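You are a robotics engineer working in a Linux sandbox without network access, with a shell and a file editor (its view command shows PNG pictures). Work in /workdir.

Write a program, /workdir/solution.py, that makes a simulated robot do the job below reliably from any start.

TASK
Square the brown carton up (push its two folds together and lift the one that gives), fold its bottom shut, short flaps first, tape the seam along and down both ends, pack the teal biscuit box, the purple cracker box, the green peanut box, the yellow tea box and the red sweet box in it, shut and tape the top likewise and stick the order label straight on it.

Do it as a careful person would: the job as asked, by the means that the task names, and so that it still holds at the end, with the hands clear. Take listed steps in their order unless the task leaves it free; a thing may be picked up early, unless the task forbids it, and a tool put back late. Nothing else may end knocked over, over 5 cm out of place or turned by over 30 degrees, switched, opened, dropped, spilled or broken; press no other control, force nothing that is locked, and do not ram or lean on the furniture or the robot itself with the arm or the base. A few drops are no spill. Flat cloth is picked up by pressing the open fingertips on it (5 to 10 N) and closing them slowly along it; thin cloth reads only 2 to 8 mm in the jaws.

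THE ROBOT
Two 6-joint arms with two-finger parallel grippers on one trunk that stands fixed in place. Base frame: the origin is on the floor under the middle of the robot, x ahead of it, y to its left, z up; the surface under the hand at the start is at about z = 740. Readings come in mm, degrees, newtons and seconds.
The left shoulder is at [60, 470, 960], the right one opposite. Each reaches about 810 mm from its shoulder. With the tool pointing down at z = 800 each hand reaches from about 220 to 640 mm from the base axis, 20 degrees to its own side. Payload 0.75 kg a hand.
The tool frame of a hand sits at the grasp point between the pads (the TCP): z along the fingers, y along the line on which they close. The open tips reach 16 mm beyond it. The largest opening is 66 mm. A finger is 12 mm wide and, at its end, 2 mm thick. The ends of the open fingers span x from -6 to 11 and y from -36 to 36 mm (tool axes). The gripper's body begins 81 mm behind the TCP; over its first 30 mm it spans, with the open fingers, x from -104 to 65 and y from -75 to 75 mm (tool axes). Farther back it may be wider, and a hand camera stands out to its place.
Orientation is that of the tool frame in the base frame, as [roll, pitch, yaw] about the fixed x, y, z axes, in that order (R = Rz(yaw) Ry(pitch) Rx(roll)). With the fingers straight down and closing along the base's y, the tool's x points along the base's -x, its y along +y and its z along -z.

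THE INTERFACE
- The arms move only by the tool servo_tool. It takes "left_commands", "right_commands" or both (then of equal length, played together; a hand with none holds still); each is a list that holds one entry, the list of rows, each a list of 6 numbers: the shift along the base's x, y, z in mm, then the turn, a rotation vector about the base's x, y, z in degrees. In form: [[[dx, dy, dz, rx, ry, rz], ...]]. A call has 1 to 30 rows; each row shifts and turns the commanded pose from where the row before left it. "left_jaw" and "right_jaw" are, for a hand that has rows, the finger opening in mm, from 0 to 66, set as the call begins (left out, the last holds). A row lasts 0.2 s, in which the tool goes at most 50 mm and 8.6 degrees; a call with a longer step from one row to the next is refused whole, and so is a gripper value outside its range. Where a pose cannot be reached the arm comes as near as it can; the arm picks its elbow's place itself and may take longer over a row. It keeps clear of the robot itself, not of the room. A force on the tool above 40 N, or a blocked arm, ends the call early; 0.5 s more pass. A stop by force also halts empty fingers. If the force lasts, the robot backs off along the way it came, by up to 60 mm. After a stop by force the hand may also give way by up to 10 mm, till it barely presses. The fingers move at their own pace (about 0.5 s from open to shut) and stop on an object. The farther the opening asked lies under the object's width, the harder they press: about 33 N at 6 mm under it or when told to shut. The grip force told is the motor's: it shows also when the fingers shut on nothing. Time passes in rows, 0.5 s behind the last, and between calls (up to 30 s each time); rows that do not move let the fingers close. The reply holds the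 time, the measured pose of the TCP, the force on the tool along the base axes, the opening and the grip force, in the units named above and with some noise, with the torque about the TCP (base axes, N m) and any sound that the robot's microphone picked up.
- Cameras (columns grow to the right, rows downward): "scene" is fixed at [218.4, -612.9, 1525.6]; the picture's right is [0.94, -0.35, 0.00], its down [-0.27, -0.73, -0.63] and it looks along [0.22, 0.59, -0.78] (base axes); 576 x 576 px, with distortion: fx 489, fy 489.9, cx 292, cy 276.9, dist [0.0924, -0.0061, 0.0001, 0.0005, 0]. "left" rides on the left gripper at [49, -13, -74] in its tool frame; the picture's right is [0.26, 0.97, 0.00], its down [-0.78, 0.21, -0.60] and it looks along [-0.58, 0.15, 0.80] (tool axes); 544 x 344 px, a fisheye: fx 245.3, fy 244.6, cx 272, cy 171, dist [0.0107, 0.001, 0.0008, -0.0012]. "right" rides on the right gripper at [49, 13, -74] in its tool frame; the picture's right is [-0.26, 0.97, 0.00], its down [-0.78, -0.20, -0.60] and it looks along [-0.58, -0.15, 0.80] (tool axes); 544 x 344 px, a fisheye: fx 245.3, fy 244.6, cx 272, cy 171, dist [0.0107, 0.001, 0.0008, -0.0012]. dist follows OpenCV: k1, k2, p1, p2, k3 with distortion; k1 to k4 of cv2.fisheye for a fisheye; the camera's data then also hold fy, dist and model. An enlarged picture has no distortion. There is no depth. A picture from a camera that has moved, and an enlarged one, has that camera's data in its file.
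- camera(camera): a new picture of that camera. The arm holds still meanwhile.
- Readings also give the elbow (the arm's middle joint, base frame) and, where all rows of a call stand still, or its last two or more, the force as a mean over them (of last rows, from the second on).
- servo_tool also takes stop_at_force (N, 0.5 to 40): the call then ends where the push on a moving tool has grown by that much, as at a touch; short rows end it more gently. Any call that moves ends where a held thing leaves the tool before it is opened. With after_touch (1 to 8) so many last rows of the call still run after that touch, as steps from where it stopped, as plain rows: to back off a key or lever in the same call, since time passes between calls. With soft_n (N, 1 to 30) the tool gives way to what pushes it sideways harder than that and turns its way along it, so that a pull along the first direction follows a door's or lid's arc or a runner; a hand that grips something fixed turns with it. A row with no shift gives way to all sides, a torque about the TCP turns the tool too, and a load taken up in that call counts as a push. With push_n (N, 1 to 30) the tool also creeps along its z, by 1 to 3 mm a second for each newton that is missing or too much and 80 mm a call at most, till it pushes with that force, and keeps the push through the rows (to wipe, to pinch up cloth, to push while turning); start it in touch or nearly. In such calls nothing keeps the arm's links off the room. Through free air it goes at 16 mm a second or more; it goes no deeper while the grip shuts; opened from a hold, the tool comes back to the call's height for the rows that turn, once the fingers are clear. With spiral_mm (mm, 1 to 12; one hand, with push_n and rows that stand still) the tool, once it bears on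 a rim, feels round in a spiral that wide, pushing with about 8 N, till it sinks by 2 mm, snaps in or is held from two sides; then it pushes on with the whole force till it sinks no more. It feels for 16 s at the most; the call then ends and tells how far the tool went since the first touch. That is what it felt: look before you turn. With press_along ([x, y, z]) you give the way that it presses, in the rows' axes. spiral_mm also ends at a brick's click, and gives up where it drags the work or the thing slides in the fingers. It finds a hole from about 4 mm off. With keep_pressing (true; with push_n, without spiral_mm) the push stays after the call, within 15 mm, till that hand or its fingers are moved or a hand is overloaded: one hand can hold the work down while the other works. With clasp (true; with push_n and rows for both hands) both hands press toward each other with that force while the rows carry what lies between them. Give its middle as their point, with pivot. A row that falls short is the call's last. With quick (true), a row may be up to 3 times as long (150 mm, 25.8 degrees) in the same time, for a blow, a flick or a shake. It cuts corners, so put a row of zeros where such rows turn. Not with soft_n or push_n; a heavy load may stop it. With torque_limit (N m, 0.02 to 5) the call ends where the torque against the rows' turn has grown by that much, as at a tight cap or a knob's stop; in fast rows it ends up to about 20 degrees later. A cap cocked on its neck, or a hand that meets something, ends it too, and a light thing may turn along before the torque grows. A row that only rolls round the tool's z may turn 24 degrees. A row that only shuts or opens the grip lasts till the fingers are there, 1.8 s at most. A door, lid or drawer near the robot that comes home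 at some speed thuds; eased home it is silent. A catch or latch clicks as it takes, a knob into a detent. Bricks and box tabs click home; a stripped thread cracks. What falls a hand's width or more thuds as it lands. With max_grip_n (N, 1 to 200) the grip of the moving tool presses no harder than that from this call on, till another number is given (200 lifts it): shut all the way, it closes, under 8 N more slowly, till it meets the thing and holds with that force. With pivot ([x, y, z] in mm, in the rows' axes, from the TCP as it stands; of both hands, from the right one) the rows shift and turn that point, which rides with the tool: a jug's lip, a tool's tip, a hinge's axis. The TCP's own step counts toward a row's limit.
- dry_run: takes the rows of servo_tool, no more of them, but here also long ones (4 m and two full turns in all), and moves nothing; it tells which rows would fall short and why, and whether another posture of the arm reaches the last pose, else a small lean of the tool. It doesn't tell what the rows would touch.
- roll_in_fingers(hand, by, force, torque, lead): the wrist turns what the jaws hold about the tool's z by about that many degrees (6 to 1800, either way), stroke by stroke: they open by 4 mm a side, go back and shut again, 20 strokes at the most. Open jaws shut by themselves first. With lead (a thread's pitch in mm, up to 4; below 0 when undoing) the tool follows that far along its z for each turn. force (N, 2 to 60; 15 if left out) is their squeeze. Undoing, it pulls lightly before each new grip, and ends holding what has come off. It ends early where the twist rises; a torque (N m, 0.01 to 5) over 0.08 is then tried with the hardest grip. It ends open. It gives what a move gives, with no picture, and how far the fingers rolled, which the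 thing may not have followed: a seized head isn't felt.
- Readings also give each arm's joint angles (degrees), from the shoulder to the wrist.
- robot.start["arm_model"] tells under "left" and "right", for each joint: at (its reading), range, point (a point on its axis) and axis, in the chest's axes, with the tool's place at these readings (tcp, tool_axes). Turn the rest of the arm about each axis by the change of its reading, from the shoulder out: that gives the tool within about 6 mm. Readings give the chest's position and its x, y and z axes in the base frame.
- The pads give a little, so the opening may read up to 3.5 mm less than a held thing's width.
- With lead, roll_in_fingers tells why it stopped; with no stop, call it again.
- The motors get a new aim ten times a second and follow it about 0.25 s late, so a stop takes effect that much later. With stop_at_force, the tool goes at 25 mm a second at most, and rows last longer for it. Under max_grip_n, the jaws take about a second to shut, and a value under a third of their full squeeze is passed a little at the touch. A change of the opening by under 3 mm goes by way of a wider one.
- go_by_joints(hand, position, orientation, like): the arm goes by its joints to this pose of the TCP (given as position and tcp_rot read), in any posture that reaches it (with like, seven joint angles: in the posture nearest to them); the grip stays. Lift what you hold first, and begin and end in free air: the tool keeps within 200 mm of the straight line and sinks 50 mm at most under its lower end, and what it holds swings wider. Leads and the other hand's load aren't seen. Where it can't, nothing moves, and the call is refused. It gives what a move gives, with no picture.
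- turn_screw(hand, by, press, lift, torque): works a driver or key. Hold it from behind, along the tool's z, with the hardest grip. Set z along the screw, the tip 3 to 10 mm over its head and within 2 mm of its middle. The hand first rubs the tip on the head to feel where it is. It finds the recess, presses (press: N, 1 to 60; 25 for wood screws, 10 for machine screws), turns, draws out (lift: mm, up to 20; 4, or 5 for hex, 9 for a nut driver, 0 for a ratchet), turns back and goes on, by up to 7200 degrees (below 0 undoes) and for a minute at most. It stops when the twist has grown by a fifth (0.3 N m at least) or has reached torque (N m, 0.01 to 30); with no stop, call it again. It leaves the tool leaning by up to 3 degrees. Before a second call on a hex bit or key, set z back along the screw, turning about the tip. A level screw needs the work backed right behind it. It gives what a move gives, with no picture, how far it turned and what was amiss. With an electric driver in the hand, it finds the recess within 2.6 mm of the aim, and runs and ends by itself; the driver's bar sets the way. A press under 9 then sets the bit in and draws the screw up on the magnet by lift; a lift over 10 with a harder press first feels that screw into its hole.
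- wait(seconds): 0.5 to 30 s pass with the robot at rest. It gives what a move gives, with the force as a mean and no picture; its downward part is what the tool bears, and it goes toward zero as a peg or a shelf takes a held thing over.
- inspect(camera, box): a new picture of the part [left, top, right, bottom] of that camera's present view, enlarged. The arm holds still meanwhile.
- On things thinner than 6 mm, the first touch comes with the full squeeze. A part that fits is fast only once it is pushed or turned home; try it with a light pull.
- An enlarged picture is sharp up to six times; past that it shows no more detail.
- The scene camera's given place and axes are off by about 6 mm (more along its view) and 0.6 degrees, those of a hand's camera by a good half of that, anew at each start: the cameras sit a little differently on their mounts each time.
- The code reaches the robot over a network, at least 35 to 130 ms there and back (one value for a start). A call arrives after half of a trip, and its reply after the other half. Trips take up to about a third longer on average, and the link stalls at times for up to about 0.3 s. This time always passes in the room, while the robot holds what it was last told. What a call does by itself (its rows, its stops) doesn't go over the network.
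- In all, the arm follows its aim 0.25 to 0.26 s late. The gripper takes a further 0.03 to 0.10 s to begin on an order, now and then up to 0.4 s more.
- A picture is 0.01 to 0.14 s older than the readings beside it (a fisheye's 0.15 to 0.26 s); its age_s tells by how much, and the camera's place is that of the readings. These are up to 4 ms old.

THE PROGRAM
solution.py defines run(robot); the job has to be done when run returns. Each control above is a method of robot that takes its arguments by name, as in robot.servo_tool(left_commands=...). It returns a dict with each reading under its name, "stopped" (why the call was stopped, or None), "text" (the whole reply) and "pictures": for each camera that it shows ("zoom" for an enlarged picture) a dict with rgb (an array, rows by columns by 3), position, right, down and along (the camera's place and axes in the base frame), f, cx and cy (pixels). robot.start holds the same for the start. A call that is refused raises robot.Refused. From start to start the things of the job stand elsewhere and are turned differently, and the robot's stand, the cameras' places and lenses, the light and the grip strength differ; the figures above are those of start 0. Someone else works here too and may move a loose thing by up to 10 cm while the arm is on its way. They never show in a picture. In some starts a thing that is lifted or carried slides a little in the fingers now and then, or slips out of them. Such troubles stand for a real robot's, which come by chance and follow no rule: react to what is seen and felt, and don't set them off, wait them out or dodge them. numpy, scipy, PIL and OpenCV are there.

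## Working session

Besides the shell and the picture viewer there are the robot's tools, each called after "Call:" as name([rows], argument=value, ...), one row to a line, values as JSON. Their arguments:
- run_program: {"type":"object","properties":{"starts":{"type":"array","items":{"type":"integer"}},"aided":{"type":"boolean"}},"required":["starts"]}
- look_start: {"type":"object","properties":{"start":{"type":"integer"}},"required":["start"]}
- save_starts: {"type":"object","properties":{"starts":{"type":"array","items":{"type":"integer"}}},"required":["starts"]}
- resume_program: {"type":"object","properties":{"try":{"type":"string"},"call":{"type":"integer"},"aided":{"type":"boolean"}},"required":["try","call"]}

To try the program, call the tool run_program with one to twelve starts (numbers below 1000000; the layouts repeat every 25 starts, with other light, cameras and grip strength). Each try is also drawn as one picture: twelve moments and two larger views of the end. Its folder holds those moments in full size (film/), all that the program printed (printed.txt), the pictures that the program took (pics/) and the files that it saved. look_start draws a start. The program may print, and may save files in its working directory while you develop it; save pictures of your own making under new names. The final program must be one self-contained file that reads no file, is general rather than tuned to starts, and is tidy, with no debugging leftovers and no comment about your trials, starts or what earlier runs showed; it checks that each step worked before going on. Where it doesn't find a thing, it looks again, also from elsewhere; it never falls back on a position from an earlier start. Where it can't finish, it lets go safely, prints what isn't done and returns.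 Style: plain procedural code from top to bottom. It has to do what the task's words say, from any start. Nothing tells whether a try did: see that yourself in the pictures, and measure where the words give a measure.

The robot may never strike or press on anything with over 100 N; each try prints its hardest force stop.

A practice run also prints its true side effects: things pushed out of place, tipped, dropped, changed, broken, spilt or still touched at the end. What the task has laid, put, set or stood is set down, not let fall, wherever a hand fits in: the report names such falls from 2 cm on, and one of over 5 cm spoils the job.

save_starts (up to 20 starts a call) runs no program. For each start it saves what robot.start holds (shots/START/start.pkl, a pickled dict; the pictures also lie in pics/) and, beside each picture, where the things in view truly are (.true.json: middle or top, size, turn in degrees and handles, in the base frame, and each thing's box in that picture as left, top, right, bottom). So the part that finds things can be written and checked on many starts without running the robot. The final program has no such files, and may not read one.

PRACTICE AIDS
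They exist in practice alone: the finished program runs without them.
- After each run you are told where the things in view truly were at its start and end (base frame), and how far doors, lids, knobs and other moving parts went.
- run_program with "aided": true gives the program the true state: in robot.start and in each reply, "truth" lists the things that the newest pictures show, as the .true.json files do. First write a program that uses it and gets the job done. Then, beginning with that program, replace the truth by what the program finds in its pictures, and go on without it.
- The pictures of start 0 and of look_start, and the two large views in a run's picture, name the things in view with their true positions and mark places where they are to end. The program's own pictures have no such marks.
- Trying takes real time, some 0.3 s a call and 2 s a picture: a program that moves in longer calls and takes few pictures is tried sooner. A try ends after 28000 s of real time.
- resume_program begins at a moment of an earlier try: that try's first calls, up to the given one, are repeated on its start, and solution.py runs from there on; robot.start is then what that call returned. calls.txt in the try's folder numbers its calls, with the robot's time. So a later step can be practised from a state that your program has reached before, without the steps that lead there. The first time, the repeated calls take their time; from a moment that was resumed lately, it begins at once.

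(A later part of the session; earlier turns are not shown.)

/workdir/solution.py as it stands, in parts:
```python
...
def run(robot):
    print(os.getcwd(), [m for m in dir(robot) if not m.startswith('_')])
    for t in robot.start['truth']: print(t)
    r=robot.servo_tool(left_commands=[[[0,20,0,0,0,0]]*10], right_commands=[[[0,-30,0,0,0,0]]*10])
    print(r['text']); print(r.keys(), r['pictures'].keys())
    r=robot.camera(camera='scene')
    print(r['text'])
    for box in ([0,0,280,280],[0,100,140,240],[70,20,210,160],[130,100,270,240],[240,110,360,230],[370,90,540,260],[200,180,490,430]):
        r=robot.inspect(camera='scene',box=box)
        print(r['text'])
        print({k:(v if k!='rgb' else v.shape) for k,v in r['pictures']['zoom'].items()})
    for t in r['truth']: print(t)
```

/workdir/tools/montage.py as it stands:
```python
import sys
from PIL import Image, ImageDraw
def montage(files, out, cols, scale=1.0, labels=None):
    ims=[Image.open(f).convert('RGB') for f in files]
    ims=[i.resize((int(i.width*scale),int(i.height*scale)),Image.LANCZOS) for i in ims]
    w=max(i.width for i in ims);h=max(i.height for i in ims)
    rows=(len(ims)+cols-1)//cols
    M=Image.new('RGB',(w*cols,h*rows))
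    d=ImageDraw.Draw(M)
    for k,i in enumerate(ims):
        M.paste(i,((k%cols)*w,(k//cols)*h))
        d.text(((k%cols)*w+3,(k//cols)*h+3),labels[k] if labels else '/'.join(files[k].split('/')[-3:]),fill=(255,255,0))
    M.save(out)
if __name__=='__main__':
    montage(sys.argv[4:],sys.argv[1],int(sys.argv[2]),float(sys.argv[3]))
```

View /workdir/view/m.png

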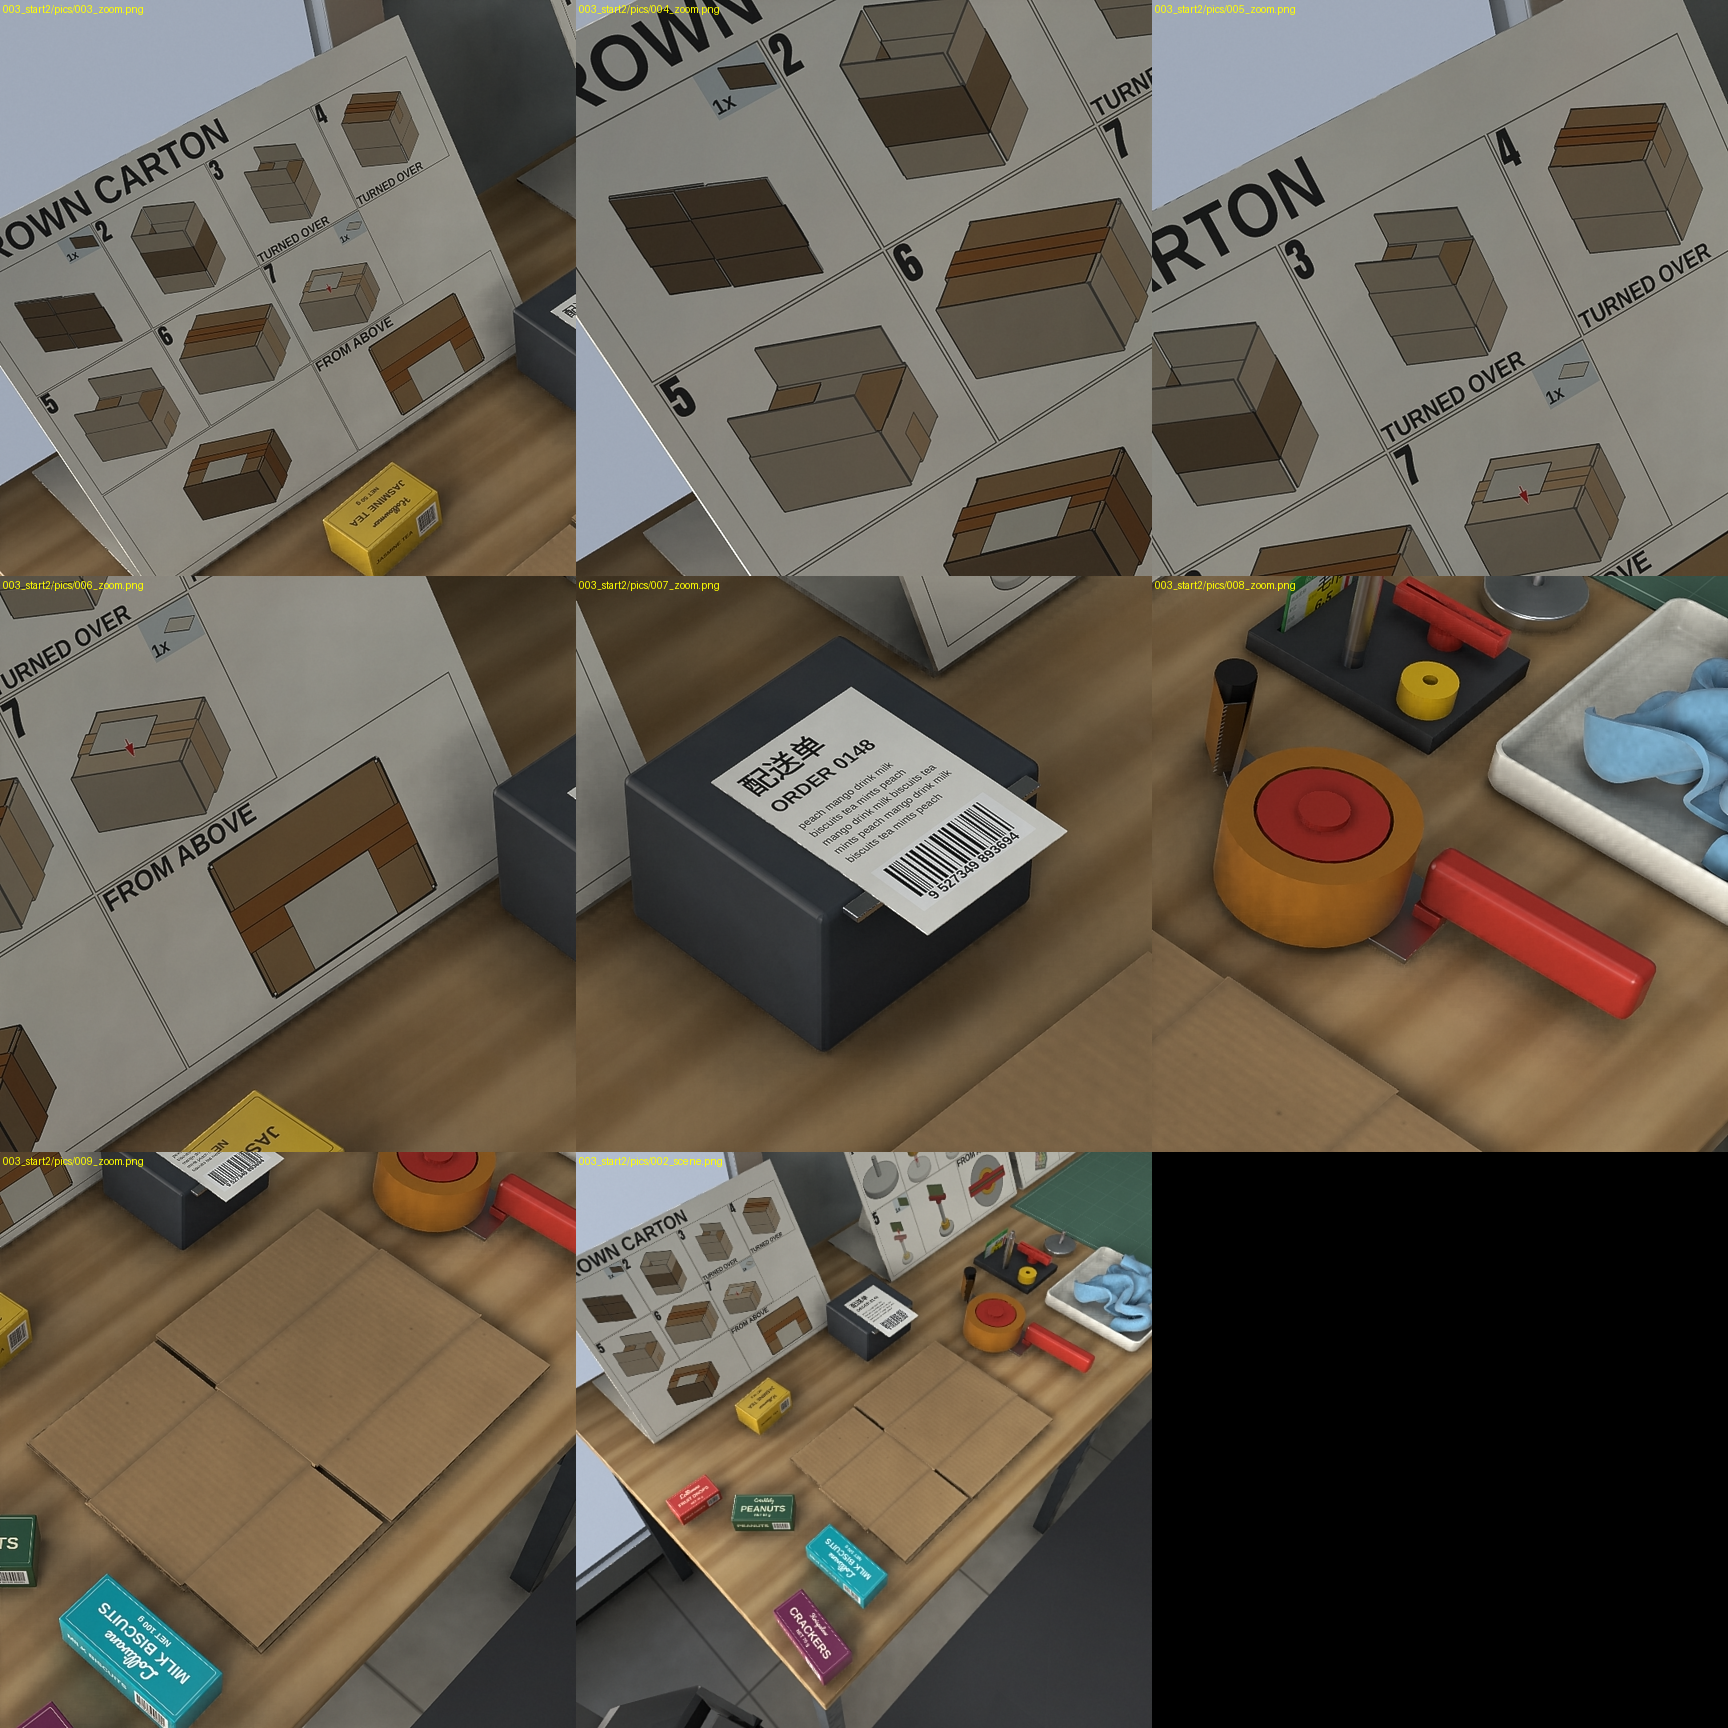

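View /workdir/runs/003_start2/film.png

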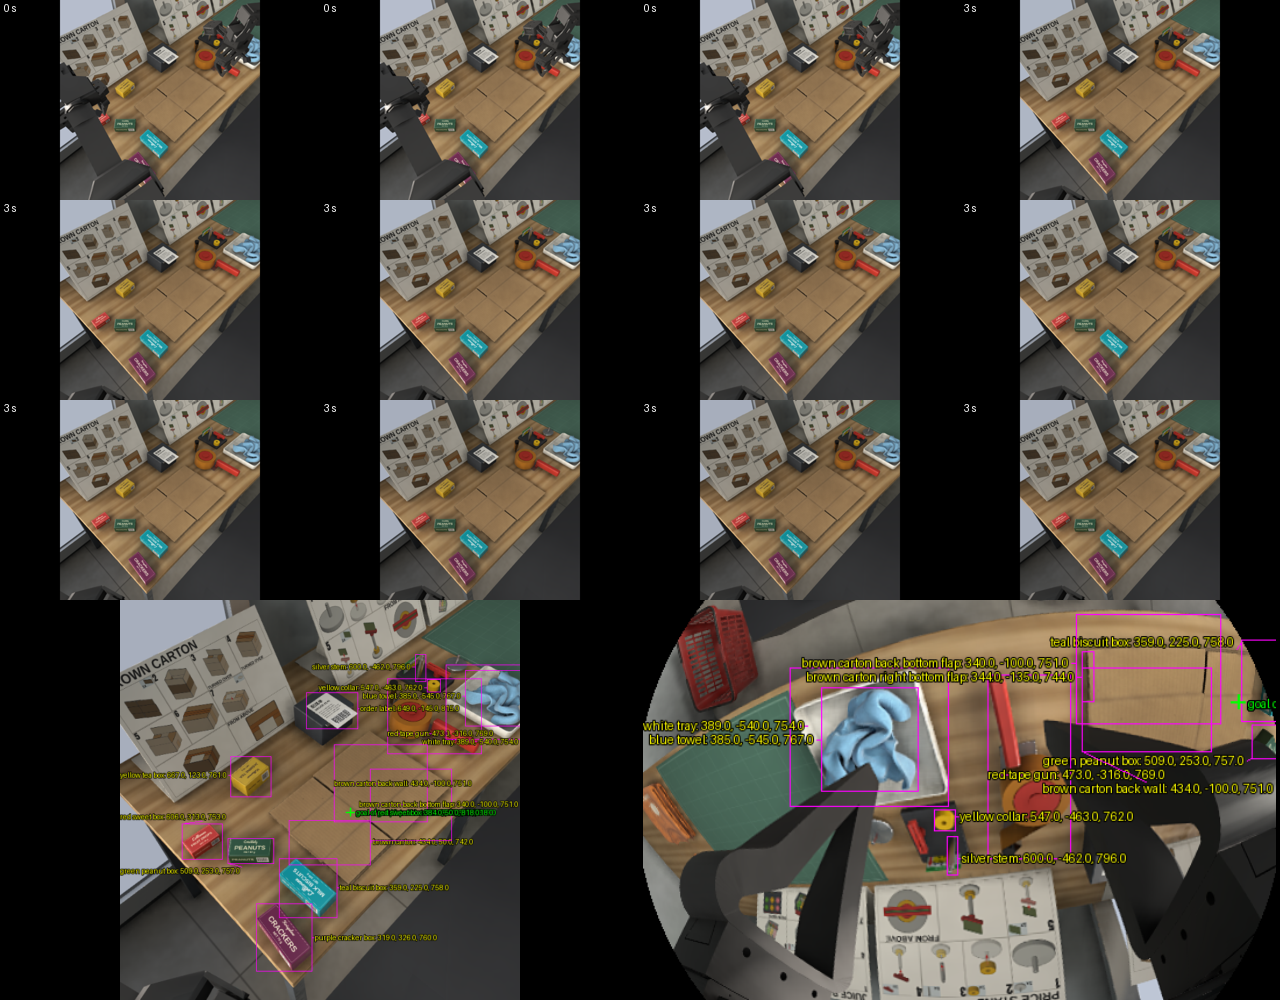

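```bash
cd /workdir; grep -o "dict_keys.*" runs/003_start2/printed.txt | tail -1; mkdir -p dev; cat > dev/lib.py <<'E'
"""development helpers (not the final program)"""
import numpy as np, cv2, json, pickle, time
from scipy.spatial.transform import Rotation as Rot
from PIL import Image
np.set_printoptions(precision=1,suppress=True,linewidth=200)
SH={'left':np.array([60,470,960.]),'right':np.array([60,-470,960.])}
SG={'left':-1.,'right':1.}
L1=305.94;L2=300.;L3=199.7;A0=11.31
LO=np.array([-175,-104,2,-175,-105,-175.]);HI=np.array([175,70,178,175,126,175.])
def A(*v): return np.array(v,float)
def unit(v): v=np.asarray(v,float); return v/np.linalg.norm(v)
def rv(v): return Rot.from_rotvec(np.asarray(v,float),degrees=True).as_matrix()
def rx(a): return rv([a,0,0])
def ry(a): return rv([0,a,0])
def rz(a): return rv([0,0,a])
def logr(R): return Rot.from_matrix(R).as_rotvec(degrees=True)
def pose(p,R=np.eye(3)):
    T=np.eye(4);T[:3,:3]=R;T[:3,3]=p;return T
def inv(T): return pose(-T[:3,:3].T@T[:3,3],T[:3,:3].T)
def ap(T,p): return np.asarray(p,float)@T[:3,:3].T+T[:3,3]
def frame(z,y=None,x=None):
    z=unit(z)
    if y is not None:
        x=unit(np.cross(y,z))
    else:
        x=unit(np.asarray(x,float)-z*np.dot(x,z))
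    return np.column_stack([x,np.cross(z,x),z])
def aim(heading,tilt,roll=0):
    """tool leaning `tilt` from straight down towards `heading`; roll about tool z; roll 0: fingers close horizontally, fisheye underneath"""
    return rz(heading)@ry(-tilt)@np.diag([-1.,1,-1])@rz(roll)
def fk(arm,q,full=False):
    s=SG[arm]
    R=rz(s*q[0]); R2=R@ry(q[1]); e=SH[arm]+R2@A(60,0,300)
    R3=R2@ry(q[2]); w=e+R3@A(0,0,L2)
    R6=R3@rz(s*q[3])@ry(q[4])@rz(s*q[5])
    T=pose(w+R6[:,2]*L3,R6)
    return (T,e,w) if full else T
def ik(arm,T,flip=False):
    s=SG[arm]; w=T[:3,3]-T[:3,2]*L3-SH[arm]
    h=np.degrees(np.arctan2(w[1],w[0])); r=np.hypot(w[0],w[1]); d=np.linalg.norm(w)
    c=(d*d-L1*L1-L2*L2)/(2*L1*L2)
    if abs(c)>1: return None
    b=np.arccos(c); q2=np.degrees(np.arctan2(r,w[2])-np.arctan2(L2*np.sin(b),L1+L2*c))-A0; q3=np.degrees(b)+A0
    M=(rz(h)@ry(q2+q3)).T@T[:3,:3]
    q5=np.degrees(np.arccos(np.clip(M[2,2],-1,1))); q4=np.degrees(np.arctan2(M[1,2],M[0,2])); q6=np.degrees(np.arctan2(M[2,1],-M[2,0]))
    if flip: q5=-q5;q4=(q4+360)%360-180;q6=(q6+360)%360-180
    return A(s*h,q2,q3,s*q4,q5,s*q6)
def margin(arm,T,flip=False):
    q=ik(arm,T,flip)
    if q is None: return -99
    return min((q-LO).min(),(HI-q).min(),q[2]-A0)
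def meas(r,arm): return pose(r[arm+'_position'],Rot.from_euler('xyz',r[arm+'_tcp_rot'],degrees=True).as_matrix())
def joints(r,arm): return np.delete(np.array(r[arm+'_joint angles']),2)
def cam_R(c): 
    u,_,vt=np.linalg.svd(np.column_stack([c['right'],c['down'],c['along']])); return u@vt
def project(c,P,T=None):
    if T is None: T=pose(c['position'],cam_R(c))
    q=(np.asarray(P,float).reshape(-1,3)-T[:3,3])@T[:3,:3]
    fx=c['f'];fy=c.get('fy',fx);m=c.get('model')
    if m=='fisheye':
        r=np.hypot(q[:,0],q[:,1])+1e-9; t=np.arctan2(r,q[:,2]); k=c['dist']
        td=t*(1+k[0]*t**2+k[1]*t**4+k[2]*t**6+k[3]*t**8); x=q[:,0]/r*td;y=q[:,1]/r*td
    else:
        x=q[:,0]/q[:,2];y=q[:,1]/q[:,2]
        if m:
            k=c['dist'];r2=x*x+y*y;g=1+k[0]*r2+k[1]*r2**2+k[4]*r2**3
            x,y=x*g+2*k[2]*x*y+k[3]*(r2+2*x*x),y*g+k[2]*(r2+2*y*y)+2*k[3]*x*y
    return np.column_stack([x*fx+c['cx'],y*fy+c['cy']])
def rays(c,uv,T=None):
    if T is None: T=pose(c['position'],cam_R(c))
    uv=np.asarray(uv,float).reshape(-1,2);fx=c['f'];fy=c.get('fy',fx);m=c.get('model')
    x=(uv[:,0]-c['cx'])/fx;y=(uv[:,1]-c['cy'])/fy
    if m=='fisheye':
        td=np.hypot(x,y)+1e-9;t=td.copy();k=c['dist']
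        for _ in range(8): t=td/(1+k[0]*t**2+k[1]*t**4+k[2]*t**6+k[3]*t**8)
        d=np.column_stack([x/td*np.sin(t),y/td*np.sin(t),np.cos(t)])
    else:
        if m:
            k=c['dist'];x0,y0=x.copy(),y.copy()
            for _ in range(8):
                r2=x*x+y*y;g=1+k[0]*r2+k[1]*r2**2+k[4]*r2**3
                x,y=(x0-2*k[2]*x*y-k[3]*(r2+2*x*x))/g,(y0-k[2]*(r2+2*y*y)-2*k[3]*x*y)/g
        d=np.column_stack([x,y,np.ones_like(x)]);d/=np.linalg.norm(d,axis=1)[:,None]
    return T[:3,3],d@T[:3,:3].T
def on_plane(c,uv,z,T=None):
    o,d=rays(c,uv,T); return o+d*((z-o[2])/d[:,2])[:,None]
def interp(T0,T1,t): return pose(T0[:3,3]+(T1[:3,3]-T0[:3,3])*t,rv(logr(T1[:3,:3]@T0[:3,:3].T)*t)@T0[:3,:3])
def nrows(T0,T1,v,w): return max(1,int(np.ceil(max(np.linalg.norm(T1[:3,3]-T0[:3,3])/v,np.linalg.norm(logr(T1[:3,:3]@T0[:3,:3].T))/w)-1e-6)))
class Dev:
    def __init__(s,robot,cmd=None):
        s.robot=robot;s.r=robot.start;s.n=0;s.log=[];s.truth={}
        s.cmd={a:meas(s.r,a) for a in SH} if 'left_position' in s.r else None
        s.scene=None
        s.note(s.r)
    def note(s,r):
        if 'left_position' in r: s.r=r
        s.truth={t['name'].replace('brown carton ',''):t for t in r.get('truth',[])}
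        if 'scene' in r.get('pictures',{}): s.scene=r['pictures']['scene']
    def call(s,name,**kw):
        r=getattr(s.robot,name)(**kw);s.n+=1;s.note(r)
        s.log.append((name,kw,r,{a:t.copy() for a,t in s.cmd.items()} if s.cmd else None));return r
    def sync(s,arms=('left','right')):
        if s.cmd is None or 'left_position' not in s.r: s.call('wait',seconds=0.5); s.cmd={}
        for a in arms: s.cmd[a]=meas(s.r,a)
    def T(s,a): return meas(s.r,a)
    def show(s,tag='',arms=('left','right')):
        r=s.r;o=f"[{s.n}] {tag} t={r['time_s']}"
        for a in arms:
            T=meas(r,a);c=s.cmd[a]
            o+=f" |{a[0].upper()} p{T[:3,3]} e{T[:3,3]-c[:3,3]} er{logr(T[:3,:3]@c[:3,:3].T)} F{np.array(r[a+'_contact_force'])} w{r[a+'_gripper_width']}"
        if r['stopped']: o+=' STOP '+str(r['stopped'])
        for l in r['text'].split('\n'):
            if not l.startswith(('time_s','left_','right_','chest','left joints','right joints')) and l.strip(): o+=' >>'+l
        print(o)
    def path(s,left=None,right=None,v=40,w=8,lj=None,rj=None,hold=0,tag=None,**kw):
        """left/right: pose or list of poses (equal lengths)"""
        P={a:([p] if isinstance(p,np.ndarray) else list(p)) for a,p in (('left',left),('right',right)) if p is not None}
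        n=max(len(p) for p in P.values())
        for a in P: P[a]=P[a]+[P[a][-1]]*(n-len(P[a]))
        cur={a:s.cmd[a] for a in P};seq={a:[] for a in P}
        for k in range(n):
            m=max(nrows(cur[a],P[a][k],v,w) for a in P)
            for a in P:
                seq[a]+=[interp(cur[a],P[a][k],(i+1)/m) for i in range(m)];cur[a]=P[a][k]
        for a in P: seq[a]+=[cur[a]]*hold
        N=len(next(iter(seq.values())))
        for i in range(0,N,30):
            args=dict(kw)
            for a in P:
                rows=[];c=s.cmd[a]
                for T in seq[a][i:i+30]:
                    rows.append([float(x) for x in np.r_[T[:3,3]-c[:3,3],logr(T[:3,:3]@c[:3,:3].T)]]);c=T
                args[a+'_commands']=[rows];s.cmd[a]=c
                j=lj if a=='left' else rj
                if j is not None: args[a+'_jaw']=j
            r=s.call('servo_tool',**args)
            if r['stopped']:
                s.show(tag or 'stopped',list(P)); s.sync(list(P)); return r
        if tag is not None: s.show(tag,list(P))
        return r
    def go(s,a,T,jaw=None,**kw): return s.path(**{a:T,a[0]+'j':jaw},**kw)
    def rel(s,a,d,**kw):
        T=s.cmd[a].copy();T[:3,3]+=d;return s.go(a,T,**kw)
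    def jaw(s,a,j,n=3,**kw): return s.go(a,s.cmd[a],jaw=j,hold=n-1,**kw)
    def pic(s,cam='scene'): return s.call('camera',camera=cam)['pictures'][cam]
    def zoom(s,p,size=400,cam='scene',c=None):
        if c is None:
            if s.scene is None: s.pic()
            c=s.scene
        uv=project(c,p)[0];h=size/2*c['f']/np.linalg.norm(np.asarray(p)-c['position']);H,W=c['rgb'].shape[:2];h=min(h,H/2-1)
        u=np.clip(uv[0],h,W-h);v=np.clip(uv[1],h,H-h)
        return s.call('inspect',camera=cam,box=[int(u-h),int(v-h),int(u+h),int(v+h)])['pictures']['zoom']
    def carton(s):
        t=s.truth;o=''
        if 'brown carton' in t: o+=f"carton {t['brown carton']['centre']} yaw {t['brown carton'].get('yaw')} tilt {t['brown carton'].get('tilt')} "
        o+=' '.join(f"{''.join(w[0] for w in k.split()) if 'wall' in k else k.split()[0][:2]+k.split()[1][0].upper()}={v['now']:.0f}" for k,v in sorted(t.items(),key=lambda kv:kv[0].split()[1:][:1]+[kv[0]]) if 'now' in v)
        print('    ',o)
    def save(s,name='log.pkl'): pickle.dump((s.robot.start,s.log),open(name,'wb'))
E
python3 - <<'E'
import sys;sys.path.insert(0,'dev')
from lib import *
for k in (0,3,9):
    s=pickle.load(open(f'shots/{k}/start.pkl','rb'))
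    for a in SH:
        q=joints(s,a);T=fk(a,q);M=meas(s,a);print(T[:3,3]-M[:3,3],logr(T[:3,:3]@M[:3,:3].T),ik(a,M)-q)
        c=s['pictures'][a];print('   cam in tool',(inv(M)@pose(c['position'],cam_R(c)))[:3].round(3).tolist(),c['f'],c['cx'],c['cy'],c['dist'])
E
```

```text
dict_keys(['stopped', 'text', 'time_s', 'left_position', 'left_tcp_rot', 'left_contact_force', 'left_moment', 'left_gripper_width', 'left_grasp_force', 'left_joint angles', 'left_elbow', 'right_position', 'right_tcp_rot', 'right_contact_force', 'right_moment', 'right_gripper_width', 'right_grasp_force', 'right_joint angles', 'right_elbow', "left joints allow a turn about the tool's z of", "right joints allow a turn about the tool's z of", 'chest position', 'chest axes', 'truth', 'pictures']) dict_keys([])
[-0.1 -0.4  0.3] [-0.1  0.  -0.1] [-0.  -0.1  0.2 -0.1 -0.1  0.1]
   cam in tool [[0.254, -0.776, -0.578, 49.18], [0.967, 0.204, 0.152, -12.615], [-0.0, -0.597, 0.802, -74.557]] 245.3 272.0 171.0 [ 0.  0.  0. -0.]
[0.3 0.7 0.2] [ 0.  -0.   0.1] [-0.  -0.1  0.2 -0.  -0.   0.1]
   cam in tool [[-0.258, -0.775, -0.577, 48.429], [0.966, -0.207, -0.154, 12.394], [-0.0, -0.597, 0.802, -73.831]] 245.3 272.0 171.0 [ 0.  0.  0. -0.]
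[ 0.1 -0.6  0.1] [-0.1 -0.  -0.1] [-0.  -0.1  0.3 -0.  -0.1  0.1]
   cam in tool [[0.256, -0.775, -0.577, 48.809], [0.967, 0.206, 0.152, -12.98], [0.001, -0.597, 0.802, -74.706]] 245.3 272.0 171.0 [ 0.  0.  0. -0.]
[0.4 0.  0.2] [ 0.1  0.  -0. ] [ 0.1 -0.1  0.1 -0.1 -0.   0.1]
   cam in tool [[-0.256, -0.776, -0.577, 48.312], [0.967, -0.205, -0.153, 12.454], [0.0, -0.597, 0.803, -73.754]] 245.3 272.0 171.0 [ 0.  0.  0. -0.]
[ 0.4 -0.2  0.2] [-0.   0.1  0. ] [ 0.  -0.1  0.2 -0.  -0.1 -0. ]
   cam in tool [[0.255, -0.776, -0.577, 47.945], [0.967, 0.206, 0.151, -12.71], [0.001, -0.596, 0.803, -74.605]] 245.3 272.0 171.0 [ 0.  0.  0. -0.]
[-0.1  0.2  0.6] [ 0.1  0.  -0. ] [ 0.   0.   0.1 -0.1 -0.  -0. ]
   cam in tool [[-0.258, -0.775, -0.577, 49.143], [0.966, -0.207, -0.155, 13.093], [0.0, -0.597, 0.802, -74.074]] 245.3 272.0 171.0 [ 0.  0.  0. -0.]
```

```bash
cd /workdir; cat > solution.py <<'E'
import sys;sys.path.insert(0,'/workdir/dev')
from lib import *
def run(robot):
    t0=time.time()
    d=Dev(robot)
    for i in range(3): d.path(left=d.cmd['left'],right=d.cmd['right'],tag='zero')
    d.path(left=pose(A(300,560,1100),aim(0,0)),right=pose(A(330,-330,900),aim(20,10)),tag='a')
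    print(time.time()-t0)
    d.pic('right')
    print(time.time()-t0)
    d.call('inspect',camera='right',box=[150,0,400,250])
    d.go('right',pose(A(450,-400,880),aim(60,20)),tag='b');d.pic('right');d.call('inspect',camera='right',box=[150,0,400,250])
    d.go('right',pose(A(560,-340,870),aim(0,0)),tag='c');d.pic('right');d.call('inspect',camera='right',box=[150,0,400,250])
    d.go('right',pose(A(590,-340,900),aim(-20,25,0)),tag='c');d.pic('right');d.call('inspect',camera='right',box=[150,0,400,250])
    d.pic()
    print(time.time()-t0)
    # gripper seen from the scene camera
    c=d.scene; p=A(400,-120,1000); v=unit(p-c['position']); side=unit(np.cross(v,[0,0,1]))
    z=unit(np.cross(v,side)); 
    z=unit(A(0.6,0.75,-0.3)-v*np.dot(v,A(0.6,0.75,-0.3)))
    for roll in (0,90):
        R=frame(z,x=v)@rz(roll); print(margin('right',pose(p,R)),ik('right',pose(p,R)))
        for j in (66,0):
            d.go('right',pose(p,R),jaw=j,hold=3,tag='g');d.zoom(p-z*90,300)
    d.pic('right')
    print(time.time()-t0)
    d.save()
E
```

```text
(no output)
```

Call:
run_program(starts=[2])

```text
start 2: the program ran to its end; ended at 19 s after 25 calls; force stops 0; side effects: none; picture: runs/004_start2/film.png
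truly, at the start (base frame, mm): brown carton middle [434.0, 50.0, 742.0], turned -90.0 degrees; teal biscuit box middle [359.0, 225.0, 758.0], turned 2.0 degrees; brown carton inside top [384.0, 50.0, 818.0], turned -90.0 degrees; purple cracker box middle [319.0, 326.0, 760.0], turned 175.0 degrees; green peanut box middle [509.0, 253.0, 757.0], turned -135.0 degrees; yellow tea box middle [667.0, 123.0, 761.0], turned 96.0 degrees; red sweet box middle [606.0, 313.0, 753.0], turned -93.0 degrees; order label middle [649.0, -145.0, 815.0], turned -90.0 degrees; brown carton back bottom flap middle [340.0, -100.0, 751.0], turned to 0.0 degrees (shut 90.0, open 0.0); brown carton front bottom flap middle [340.0, 50.0, 742.0], turned to 0.0 degrees (shut 90.0, open 0.0); brown carton back wall middle [434.0, -100.0, 751.0], turned to 178.0 degrees (shut 90.0, open 0.0); brown carton left bottom flap middle [344.0, 85.0, 748.0], turned to 0.0 degrees (shut 90.0, open 0.0); brown carton left wall middle [434.0, 85.0, 748.0], turned to 2.0 degrees (shut 90.0, open 0.0); brown carton back top flap middle [528.0, -100.0, 751.0], turned to 0.0 degrees (shut 90.0, open 0.0); brown carton front top flap middle [528.0, 50.0, 742.0], turned to 0.0 degrees (shut 90.0, open 0.0); brown carton left top flap middle [524.0, 85.0, 748.0], turned to 0.0 degrees (shut 90.0, open 0.0)
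truly, at the end (base frame, mm): brown carton middle [434.0, 50.0, 742.0], turned -90.0 degrees; teal biscuit box middle [359.0, 225.0, 758.0], turned 2.0 degrees; brown carton inside top [384.0, 50.0, 818.0], turned -90.0 degrees; purple cracker box middle [319.0, 326.0, 760.0], turned 175.0 degrees; green peanut box middle [509.0, 253.0, 757.0], turned -135.0 degrees; yellow tea box middle [667.0, 123.0, 761.0], turned 96.0 degrees; red sweet box middle [606.0, 313.0, 753.0], turned -93.0 degrees; order label middle [649.0, -145.0, 815.0], turned -90.0 degrees; brown carton back wall middle [434.0, -100.0, 751.0], turned to 178.0 degrees (shut 90.0, open 0.0); brown carton back bottom flap middle [340.0, -100.0, 751.0], turned to 0.0 degrees (shut 90.0, open 0.0); brown carton back top flap middle [528.0, -100.0, 751.0], turned to 0.0 degrees (shut 90.0, open 0.0); red tape gun middle [473.0, -316.0, 769.0], turned 2.0 degrees; brown carton front bottom flap middle [340.0, 50.0, 742.0], turned to 0.0 degrees (shut 90.0, open 0.0); brown carton left wall middle [434.0, 85.0, 748.0], turned to 2.0 degrees (shut 90.0, open 0.0); brown carton front top flap middle [528.0, 50.0, 742.0], turned to 0.0 degrees (shut 90.0, open 0.0); brown carton left bottom flap middle [344.0, 85.0, 748.0], turned to 0.0 degrees (shut 90.0, open 0.0)
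truly, parts that move: brown carton back bottom flap turns from 90 (shut) to 0 (open) degrees: 0 at the start, 0 to 0 on the way, 0 at the end; brown carton front bottom flap turns from 90 (shut) to 0 (open) degrees: 0 at the start, 0 to 0 on the way, 0 at the end; brown carton back wall turns from 90 (shut) to 0 (open) degrees: 178 at the start, 178 to 178 on the way, 178 at the end; brown carton left bottom flap turns from 90 (shut) to 0 (open) degrees: 0 at the start, 0 to 0 on the way, 0 at the end; brown carton left wall turns from 90 (shut) to 0 (open) degrees: 2 at the start, 2 to 2 on the way, 2 at the end; brown carton back top flap turns from 90 (shut) to 0 (open) degrees: 0 at the start, 0 to 0 on the way, 0 at the end; brown carton front top flap turns from 90 (shut) to 0 (open) degrees: 0 at the start, 0 to 0 on the way, 0 at the end; brown carton left top flap turns from 90 (shut) to 0 (open) degrees: 0 at the start, 0 to 0 on the way, 0 at the end
[1] zero t=0.8 |L p[ 439.7  384.5 1051.9] e[0. 0. 0.] er[0. 0. 0.] F[ 1.8 -0.6  1.4] w66.0 |R p[ 280.6  -65.6 1051.6] e[-0.3 -0.2  0.1] er[-0.1 -0.   0. ] F[-2.1 -3.7 -3.4] w66.0
[2] zero t=1.5 |L p[ 439.7  384.5 1051.9] e[0. 0. 0.] er[0. 0. 0.] F[1.1 0.3 0.5] w66.0 |R p[ 280.7  -65.6 1051.6] e[-0.2 -0.2  0.1] er[-0.1 -0.   0. ] F[-2.1 -3.9 -2.8] w66.0
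[3] zero t=2.3 |L p[ 439.7  384.5 1051.8] e[ 0.   0.  -0.1] er[0. 0. 0.] F[ 0.9 -0.2  1.3] w66.0 |R p[ 280.7  -65.6 1051.7] e[-0.2 -0.2  0.2] er[-0.1 -0.   0. ] F[-2.2 -3.  -2. ] w66.0
[4] a t=4.4 |L p[ 303.   559.  1101.3] e[ 3.  -1.   1.3] er[-0.2  0.1  0.3] F[4.6 2.9 1.9] w66.0 |R p[ 326.6 -330.9  901.7] e[-3.4 -0.9  1.7] er[0.3 1.  0.2] F[ 6.8  3.2 -1.1] w66.0
5.4159955978393555
6.956620931625366
[7] b t=6.3 |R p[ 443.7 -401.8  884.7] e[-6.3 -1.8  4.7] er[0.7 1.4 0.2] F[-7.3 -0.7  0.5] w66.0
[10] c t=8.6 |R p[ 554.6 -343.5  870.9] e[-5.4 -3.5  0.9] er[0.9 0.6 0.3] F[-10.2  -3.    0.4] w66.0
[13] c t=10.1 |R p[ 586.2 -341.5  889.7] e[ -3.8  -1.5 -10.3] er[0.1 1.3 0.5] F[12.8  4.7 -2.6] w66.0
22.68280601501465
7.0821967557502035 [ 44.2   1.6 127.6 167.9  19.5 144.6]
[17] g t=13.6 |R p[ 419.  -141.   986.8] e[ 19.  -21.  -13.2] er[ 1.5  7.1 -9.2] F[ 6.8  6.1 -2.2] w66.0 >>right hand out of reach, approached as far as the arm can: row 14 (row 14: joint 4 at its end (1 is at the shoulder); short by 9.0 mm and 4.0 degrees)
[19] g t=15.4 |R p[ 418.2 -141.   987.3] e[ 18.2 -21.  -12.7] er[ 1.3  7.  -9.2] F[ 2.1  2.8 -4. ] w0.0
7.0821967557502035 [  44.2    1.6  127.6  167.9   19.5 -125.4]
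[21] g t=16.6 |R p[ 415.1 -142.1  983.1] e[ 15.1 -22.1 -16.9] er[-46.2 -38.2  20.1] F[ 1.2 -0.2 -7.3] w66.0 >>right hand out of reach, approached as far as the arm can: row 3 (row 3: joint 4 at its end (1 is at the shoulder); short by 2.0 mm and 4.0 degrees)
[23] g t=18.5 |R p[ 414.9 -141.5  983.7] e[ 14.9 -21.5 -16.3] er[-46.  -38.1  20. ] F[ 1.9  1.3 -5.3] w0.0
38.68732023239136
```

```bash
cd /workdir; python3 tools/montage.py view/m.png 4 0.9 $(ls runs/004_start2/pics/*.png | grep -v 000_)
```

```text
(no output)
```

View /workdir/view/m.png

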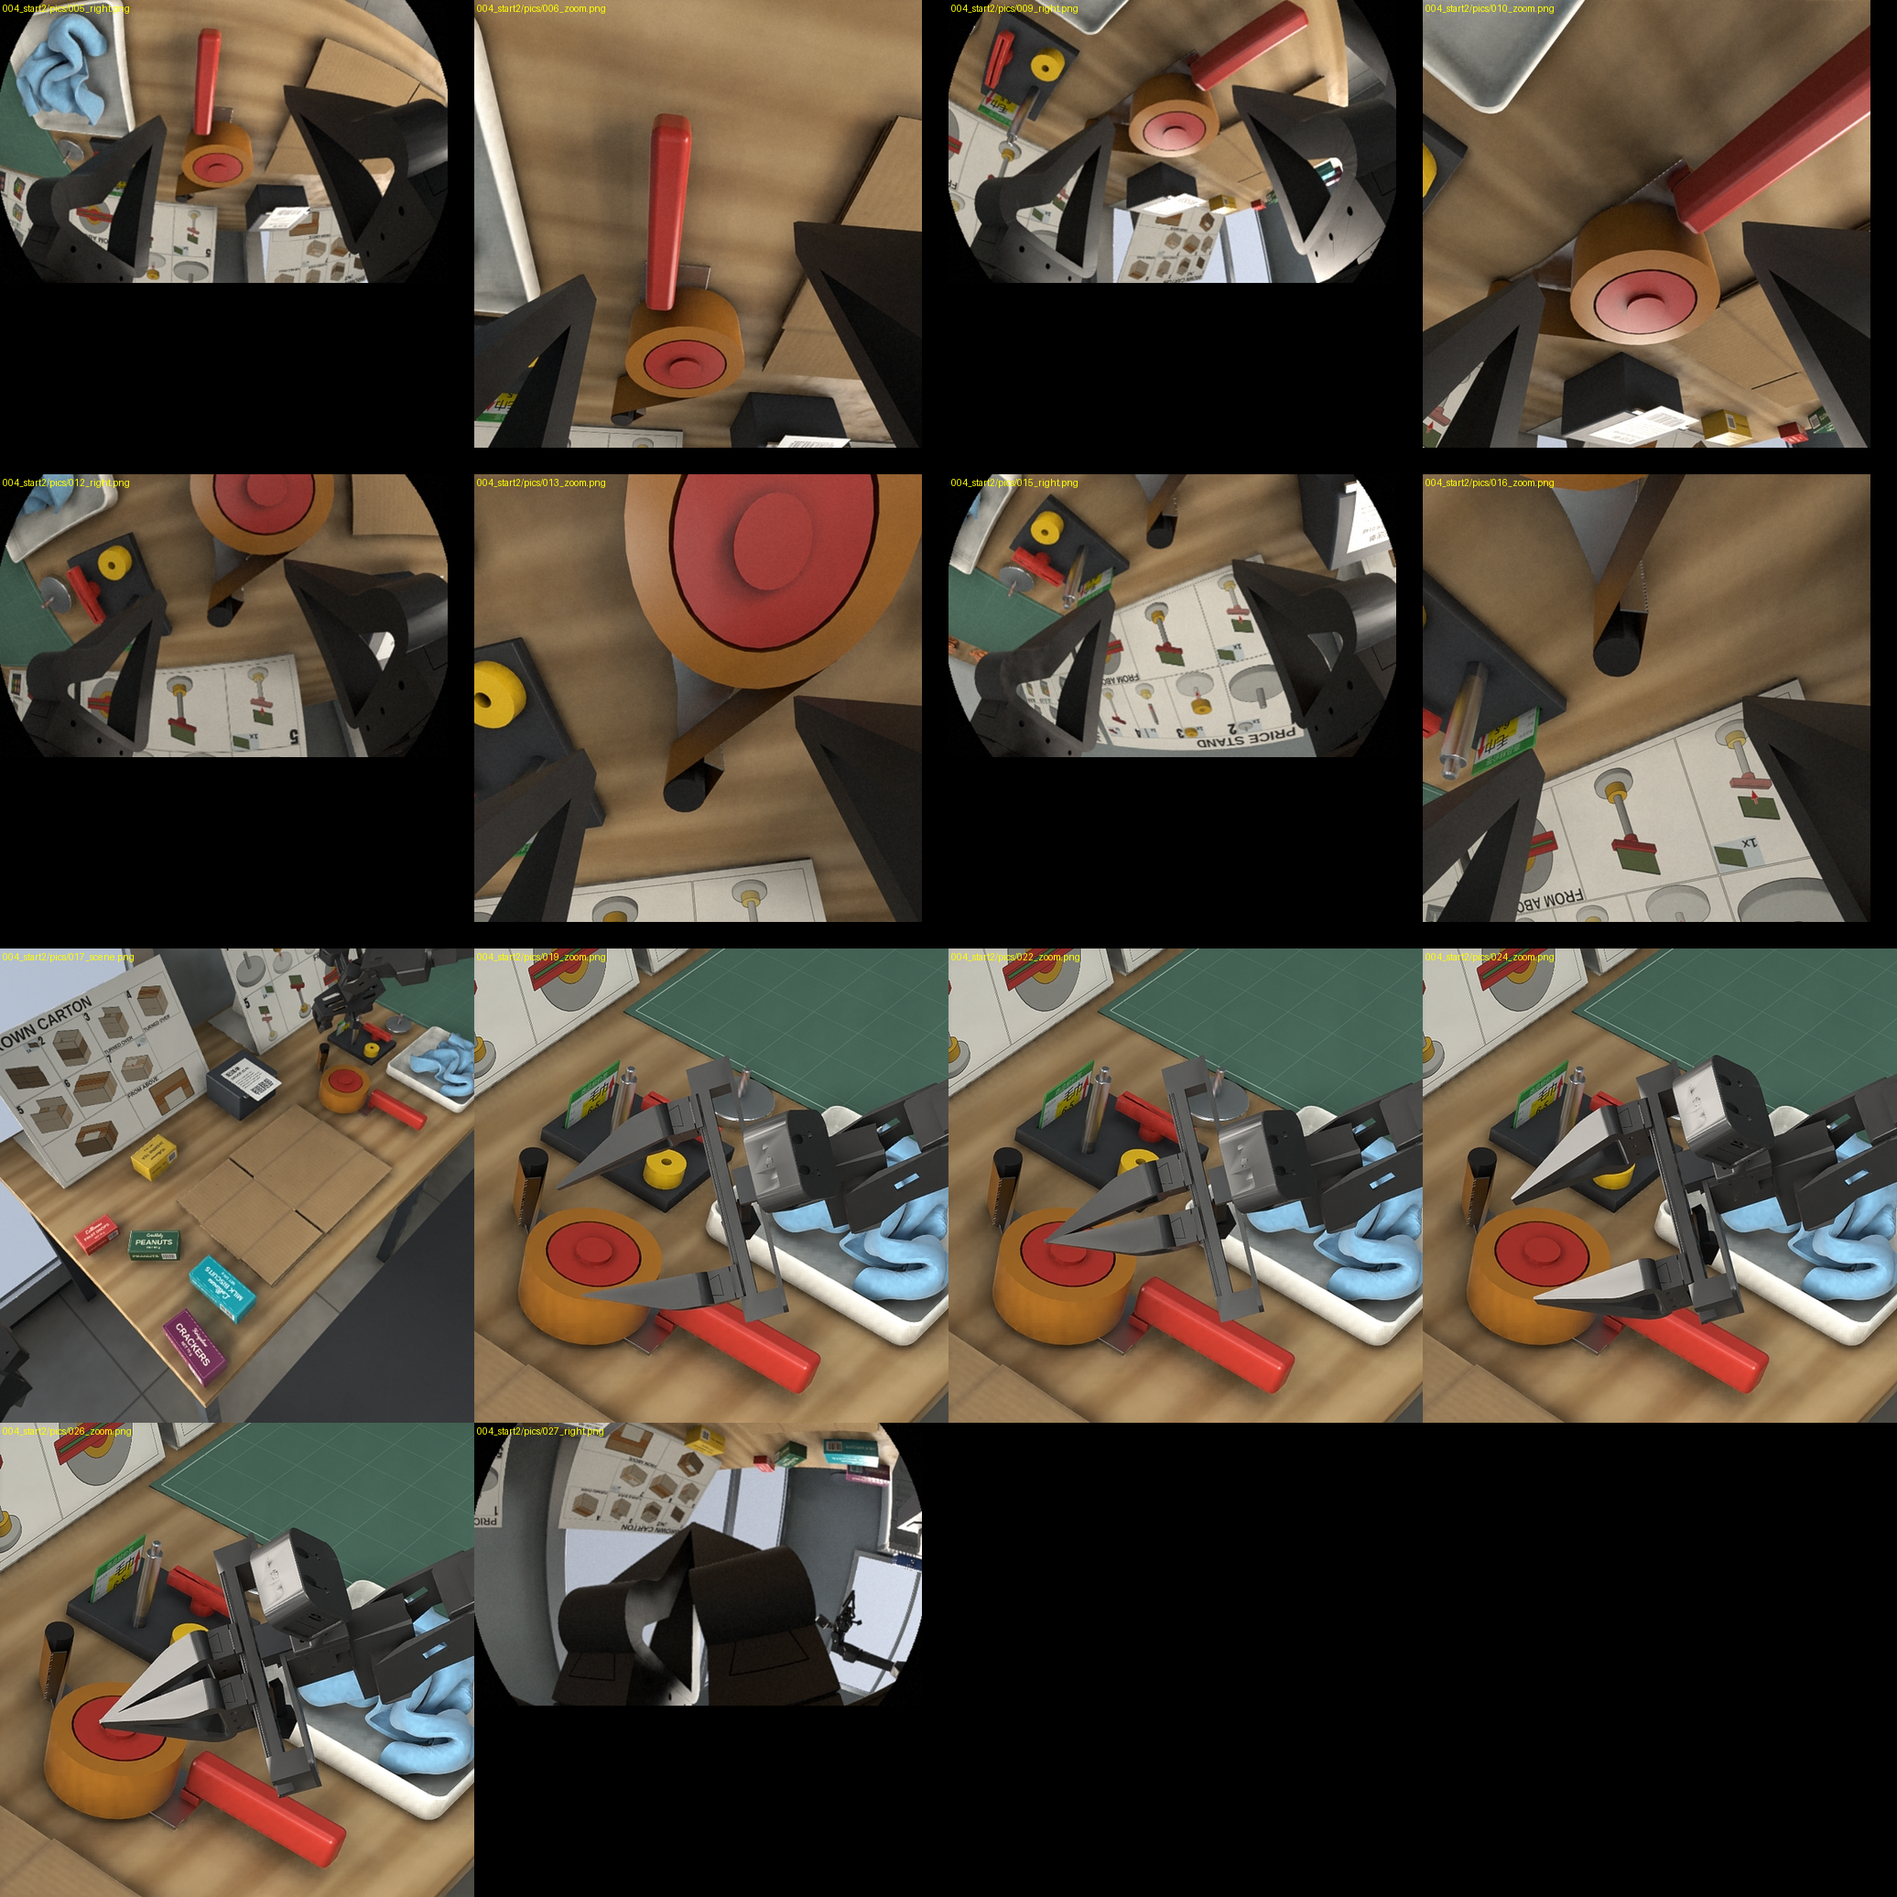

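```bash
cd /workdir; cat >> dev/lib.py <<'E'
def load(run,n):
    import glob
    f=glob.glob(f'/workdir/runs/{run}*/pics/{n:03d}_*.png')[0] if isinstance(n,int) else glob.glob(f'/workdir/runs/{run}*/pics/{n}.png')[0]
    c=json.load(open(f[:-4]+'.json'));c['rgb']=np.array(Image.open(f).convert('RGB'))
    for k in ('position','right','down','along'): c[k]=np.array(c[k],float)
    return c
def ortho(c,T,u0,u1,v0,v1,res=1.,grid=0,Tc=None):
    """picture of the plane z=0 of frame T; columns = x of T, rows = -y of T"""
    u=np.arange(u0,u1,res);v=np.arange(v1,v0,-res);U,V=np.meshgrid(u,v)
    uv=project(c,ap(T,np.column_stack([U.ravel(),V.ravel(),0*U.ravel()])),Tc).astype(np.float32).reshape(*U.shape,2)
    im=cv2.remap(c['rgb'],uv[...,0]-0.5,uv[...,1]-0.5,cv2.INTER_CUBIC)
    if grid:
        o=im.copy()
        for x in range(int(np.ceil(u0/grid))*grid,int(u1),grid):
            k=int(round((x-u0)/res));cv2.line(o,(k,0),(k,im.shape[0]),(0,255,255),1);cv2.putText(im,str(x),(k+1,10),0,0.35,(255,255,255))
        for y in range(int(np.ceil(v0/grid))*grid,int(v1),grid):
            k=int(round((v1-y)/res));cv2.line(o,(0,k),(im.shape[1],k),(0,255,255),1);cv2.putText(im,str(y),(0,k-1),0,0.35,(255,255,255))
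        im=cv2.addWeighted(im,0.75,o,0.25,0)
    return im
def put(ims,cols=1,name='/workdir/view/m.png',scale=1):
    h=max(i.shape[0] for i in ims);w=max(i.shape[1] for i in ims);R=(len(ims)+cols-1)//cols
    M=np.zeros((h*R,w*cols,3),np.uint8)
    for k,i in enumerate(ims):
        if i.ndim==2: i=np.dstack([i]*3)
        M[k//cols*h:k//cols*h+i.shape[0],k%cols*w:k%cols*w+i.shape[1]]=i
    if scale!=1: M=cv2.resize(M,None,fx=scale,fy=scale,interpolation=cv2.INTER_AREA)
    Image.fromarray(M).save(name)
E
cat > solution.py <<'E'
import sys;sys.path.insert(0,'/workdir/dev')
from lib import *
def run(robot):
    t0=time.time()
    d=Dev(robot)
    d.path(left=pose(A(300,560,1100),aim(0,0)),right=pose(A(330,-100,1150),aim(40,30)),tag='a')
    d.pic()
    g=d.truth.get('red tape gun');print(g)
    d.zoom(A(470,-540,770),330);print(d.truth.get('red tape gun'))
    d.zoom(A(590,-540,770),130)
    d.zoom(A(400,-540,770),160)
    print(t0,time.time())
E
```

```text
(no output)
```

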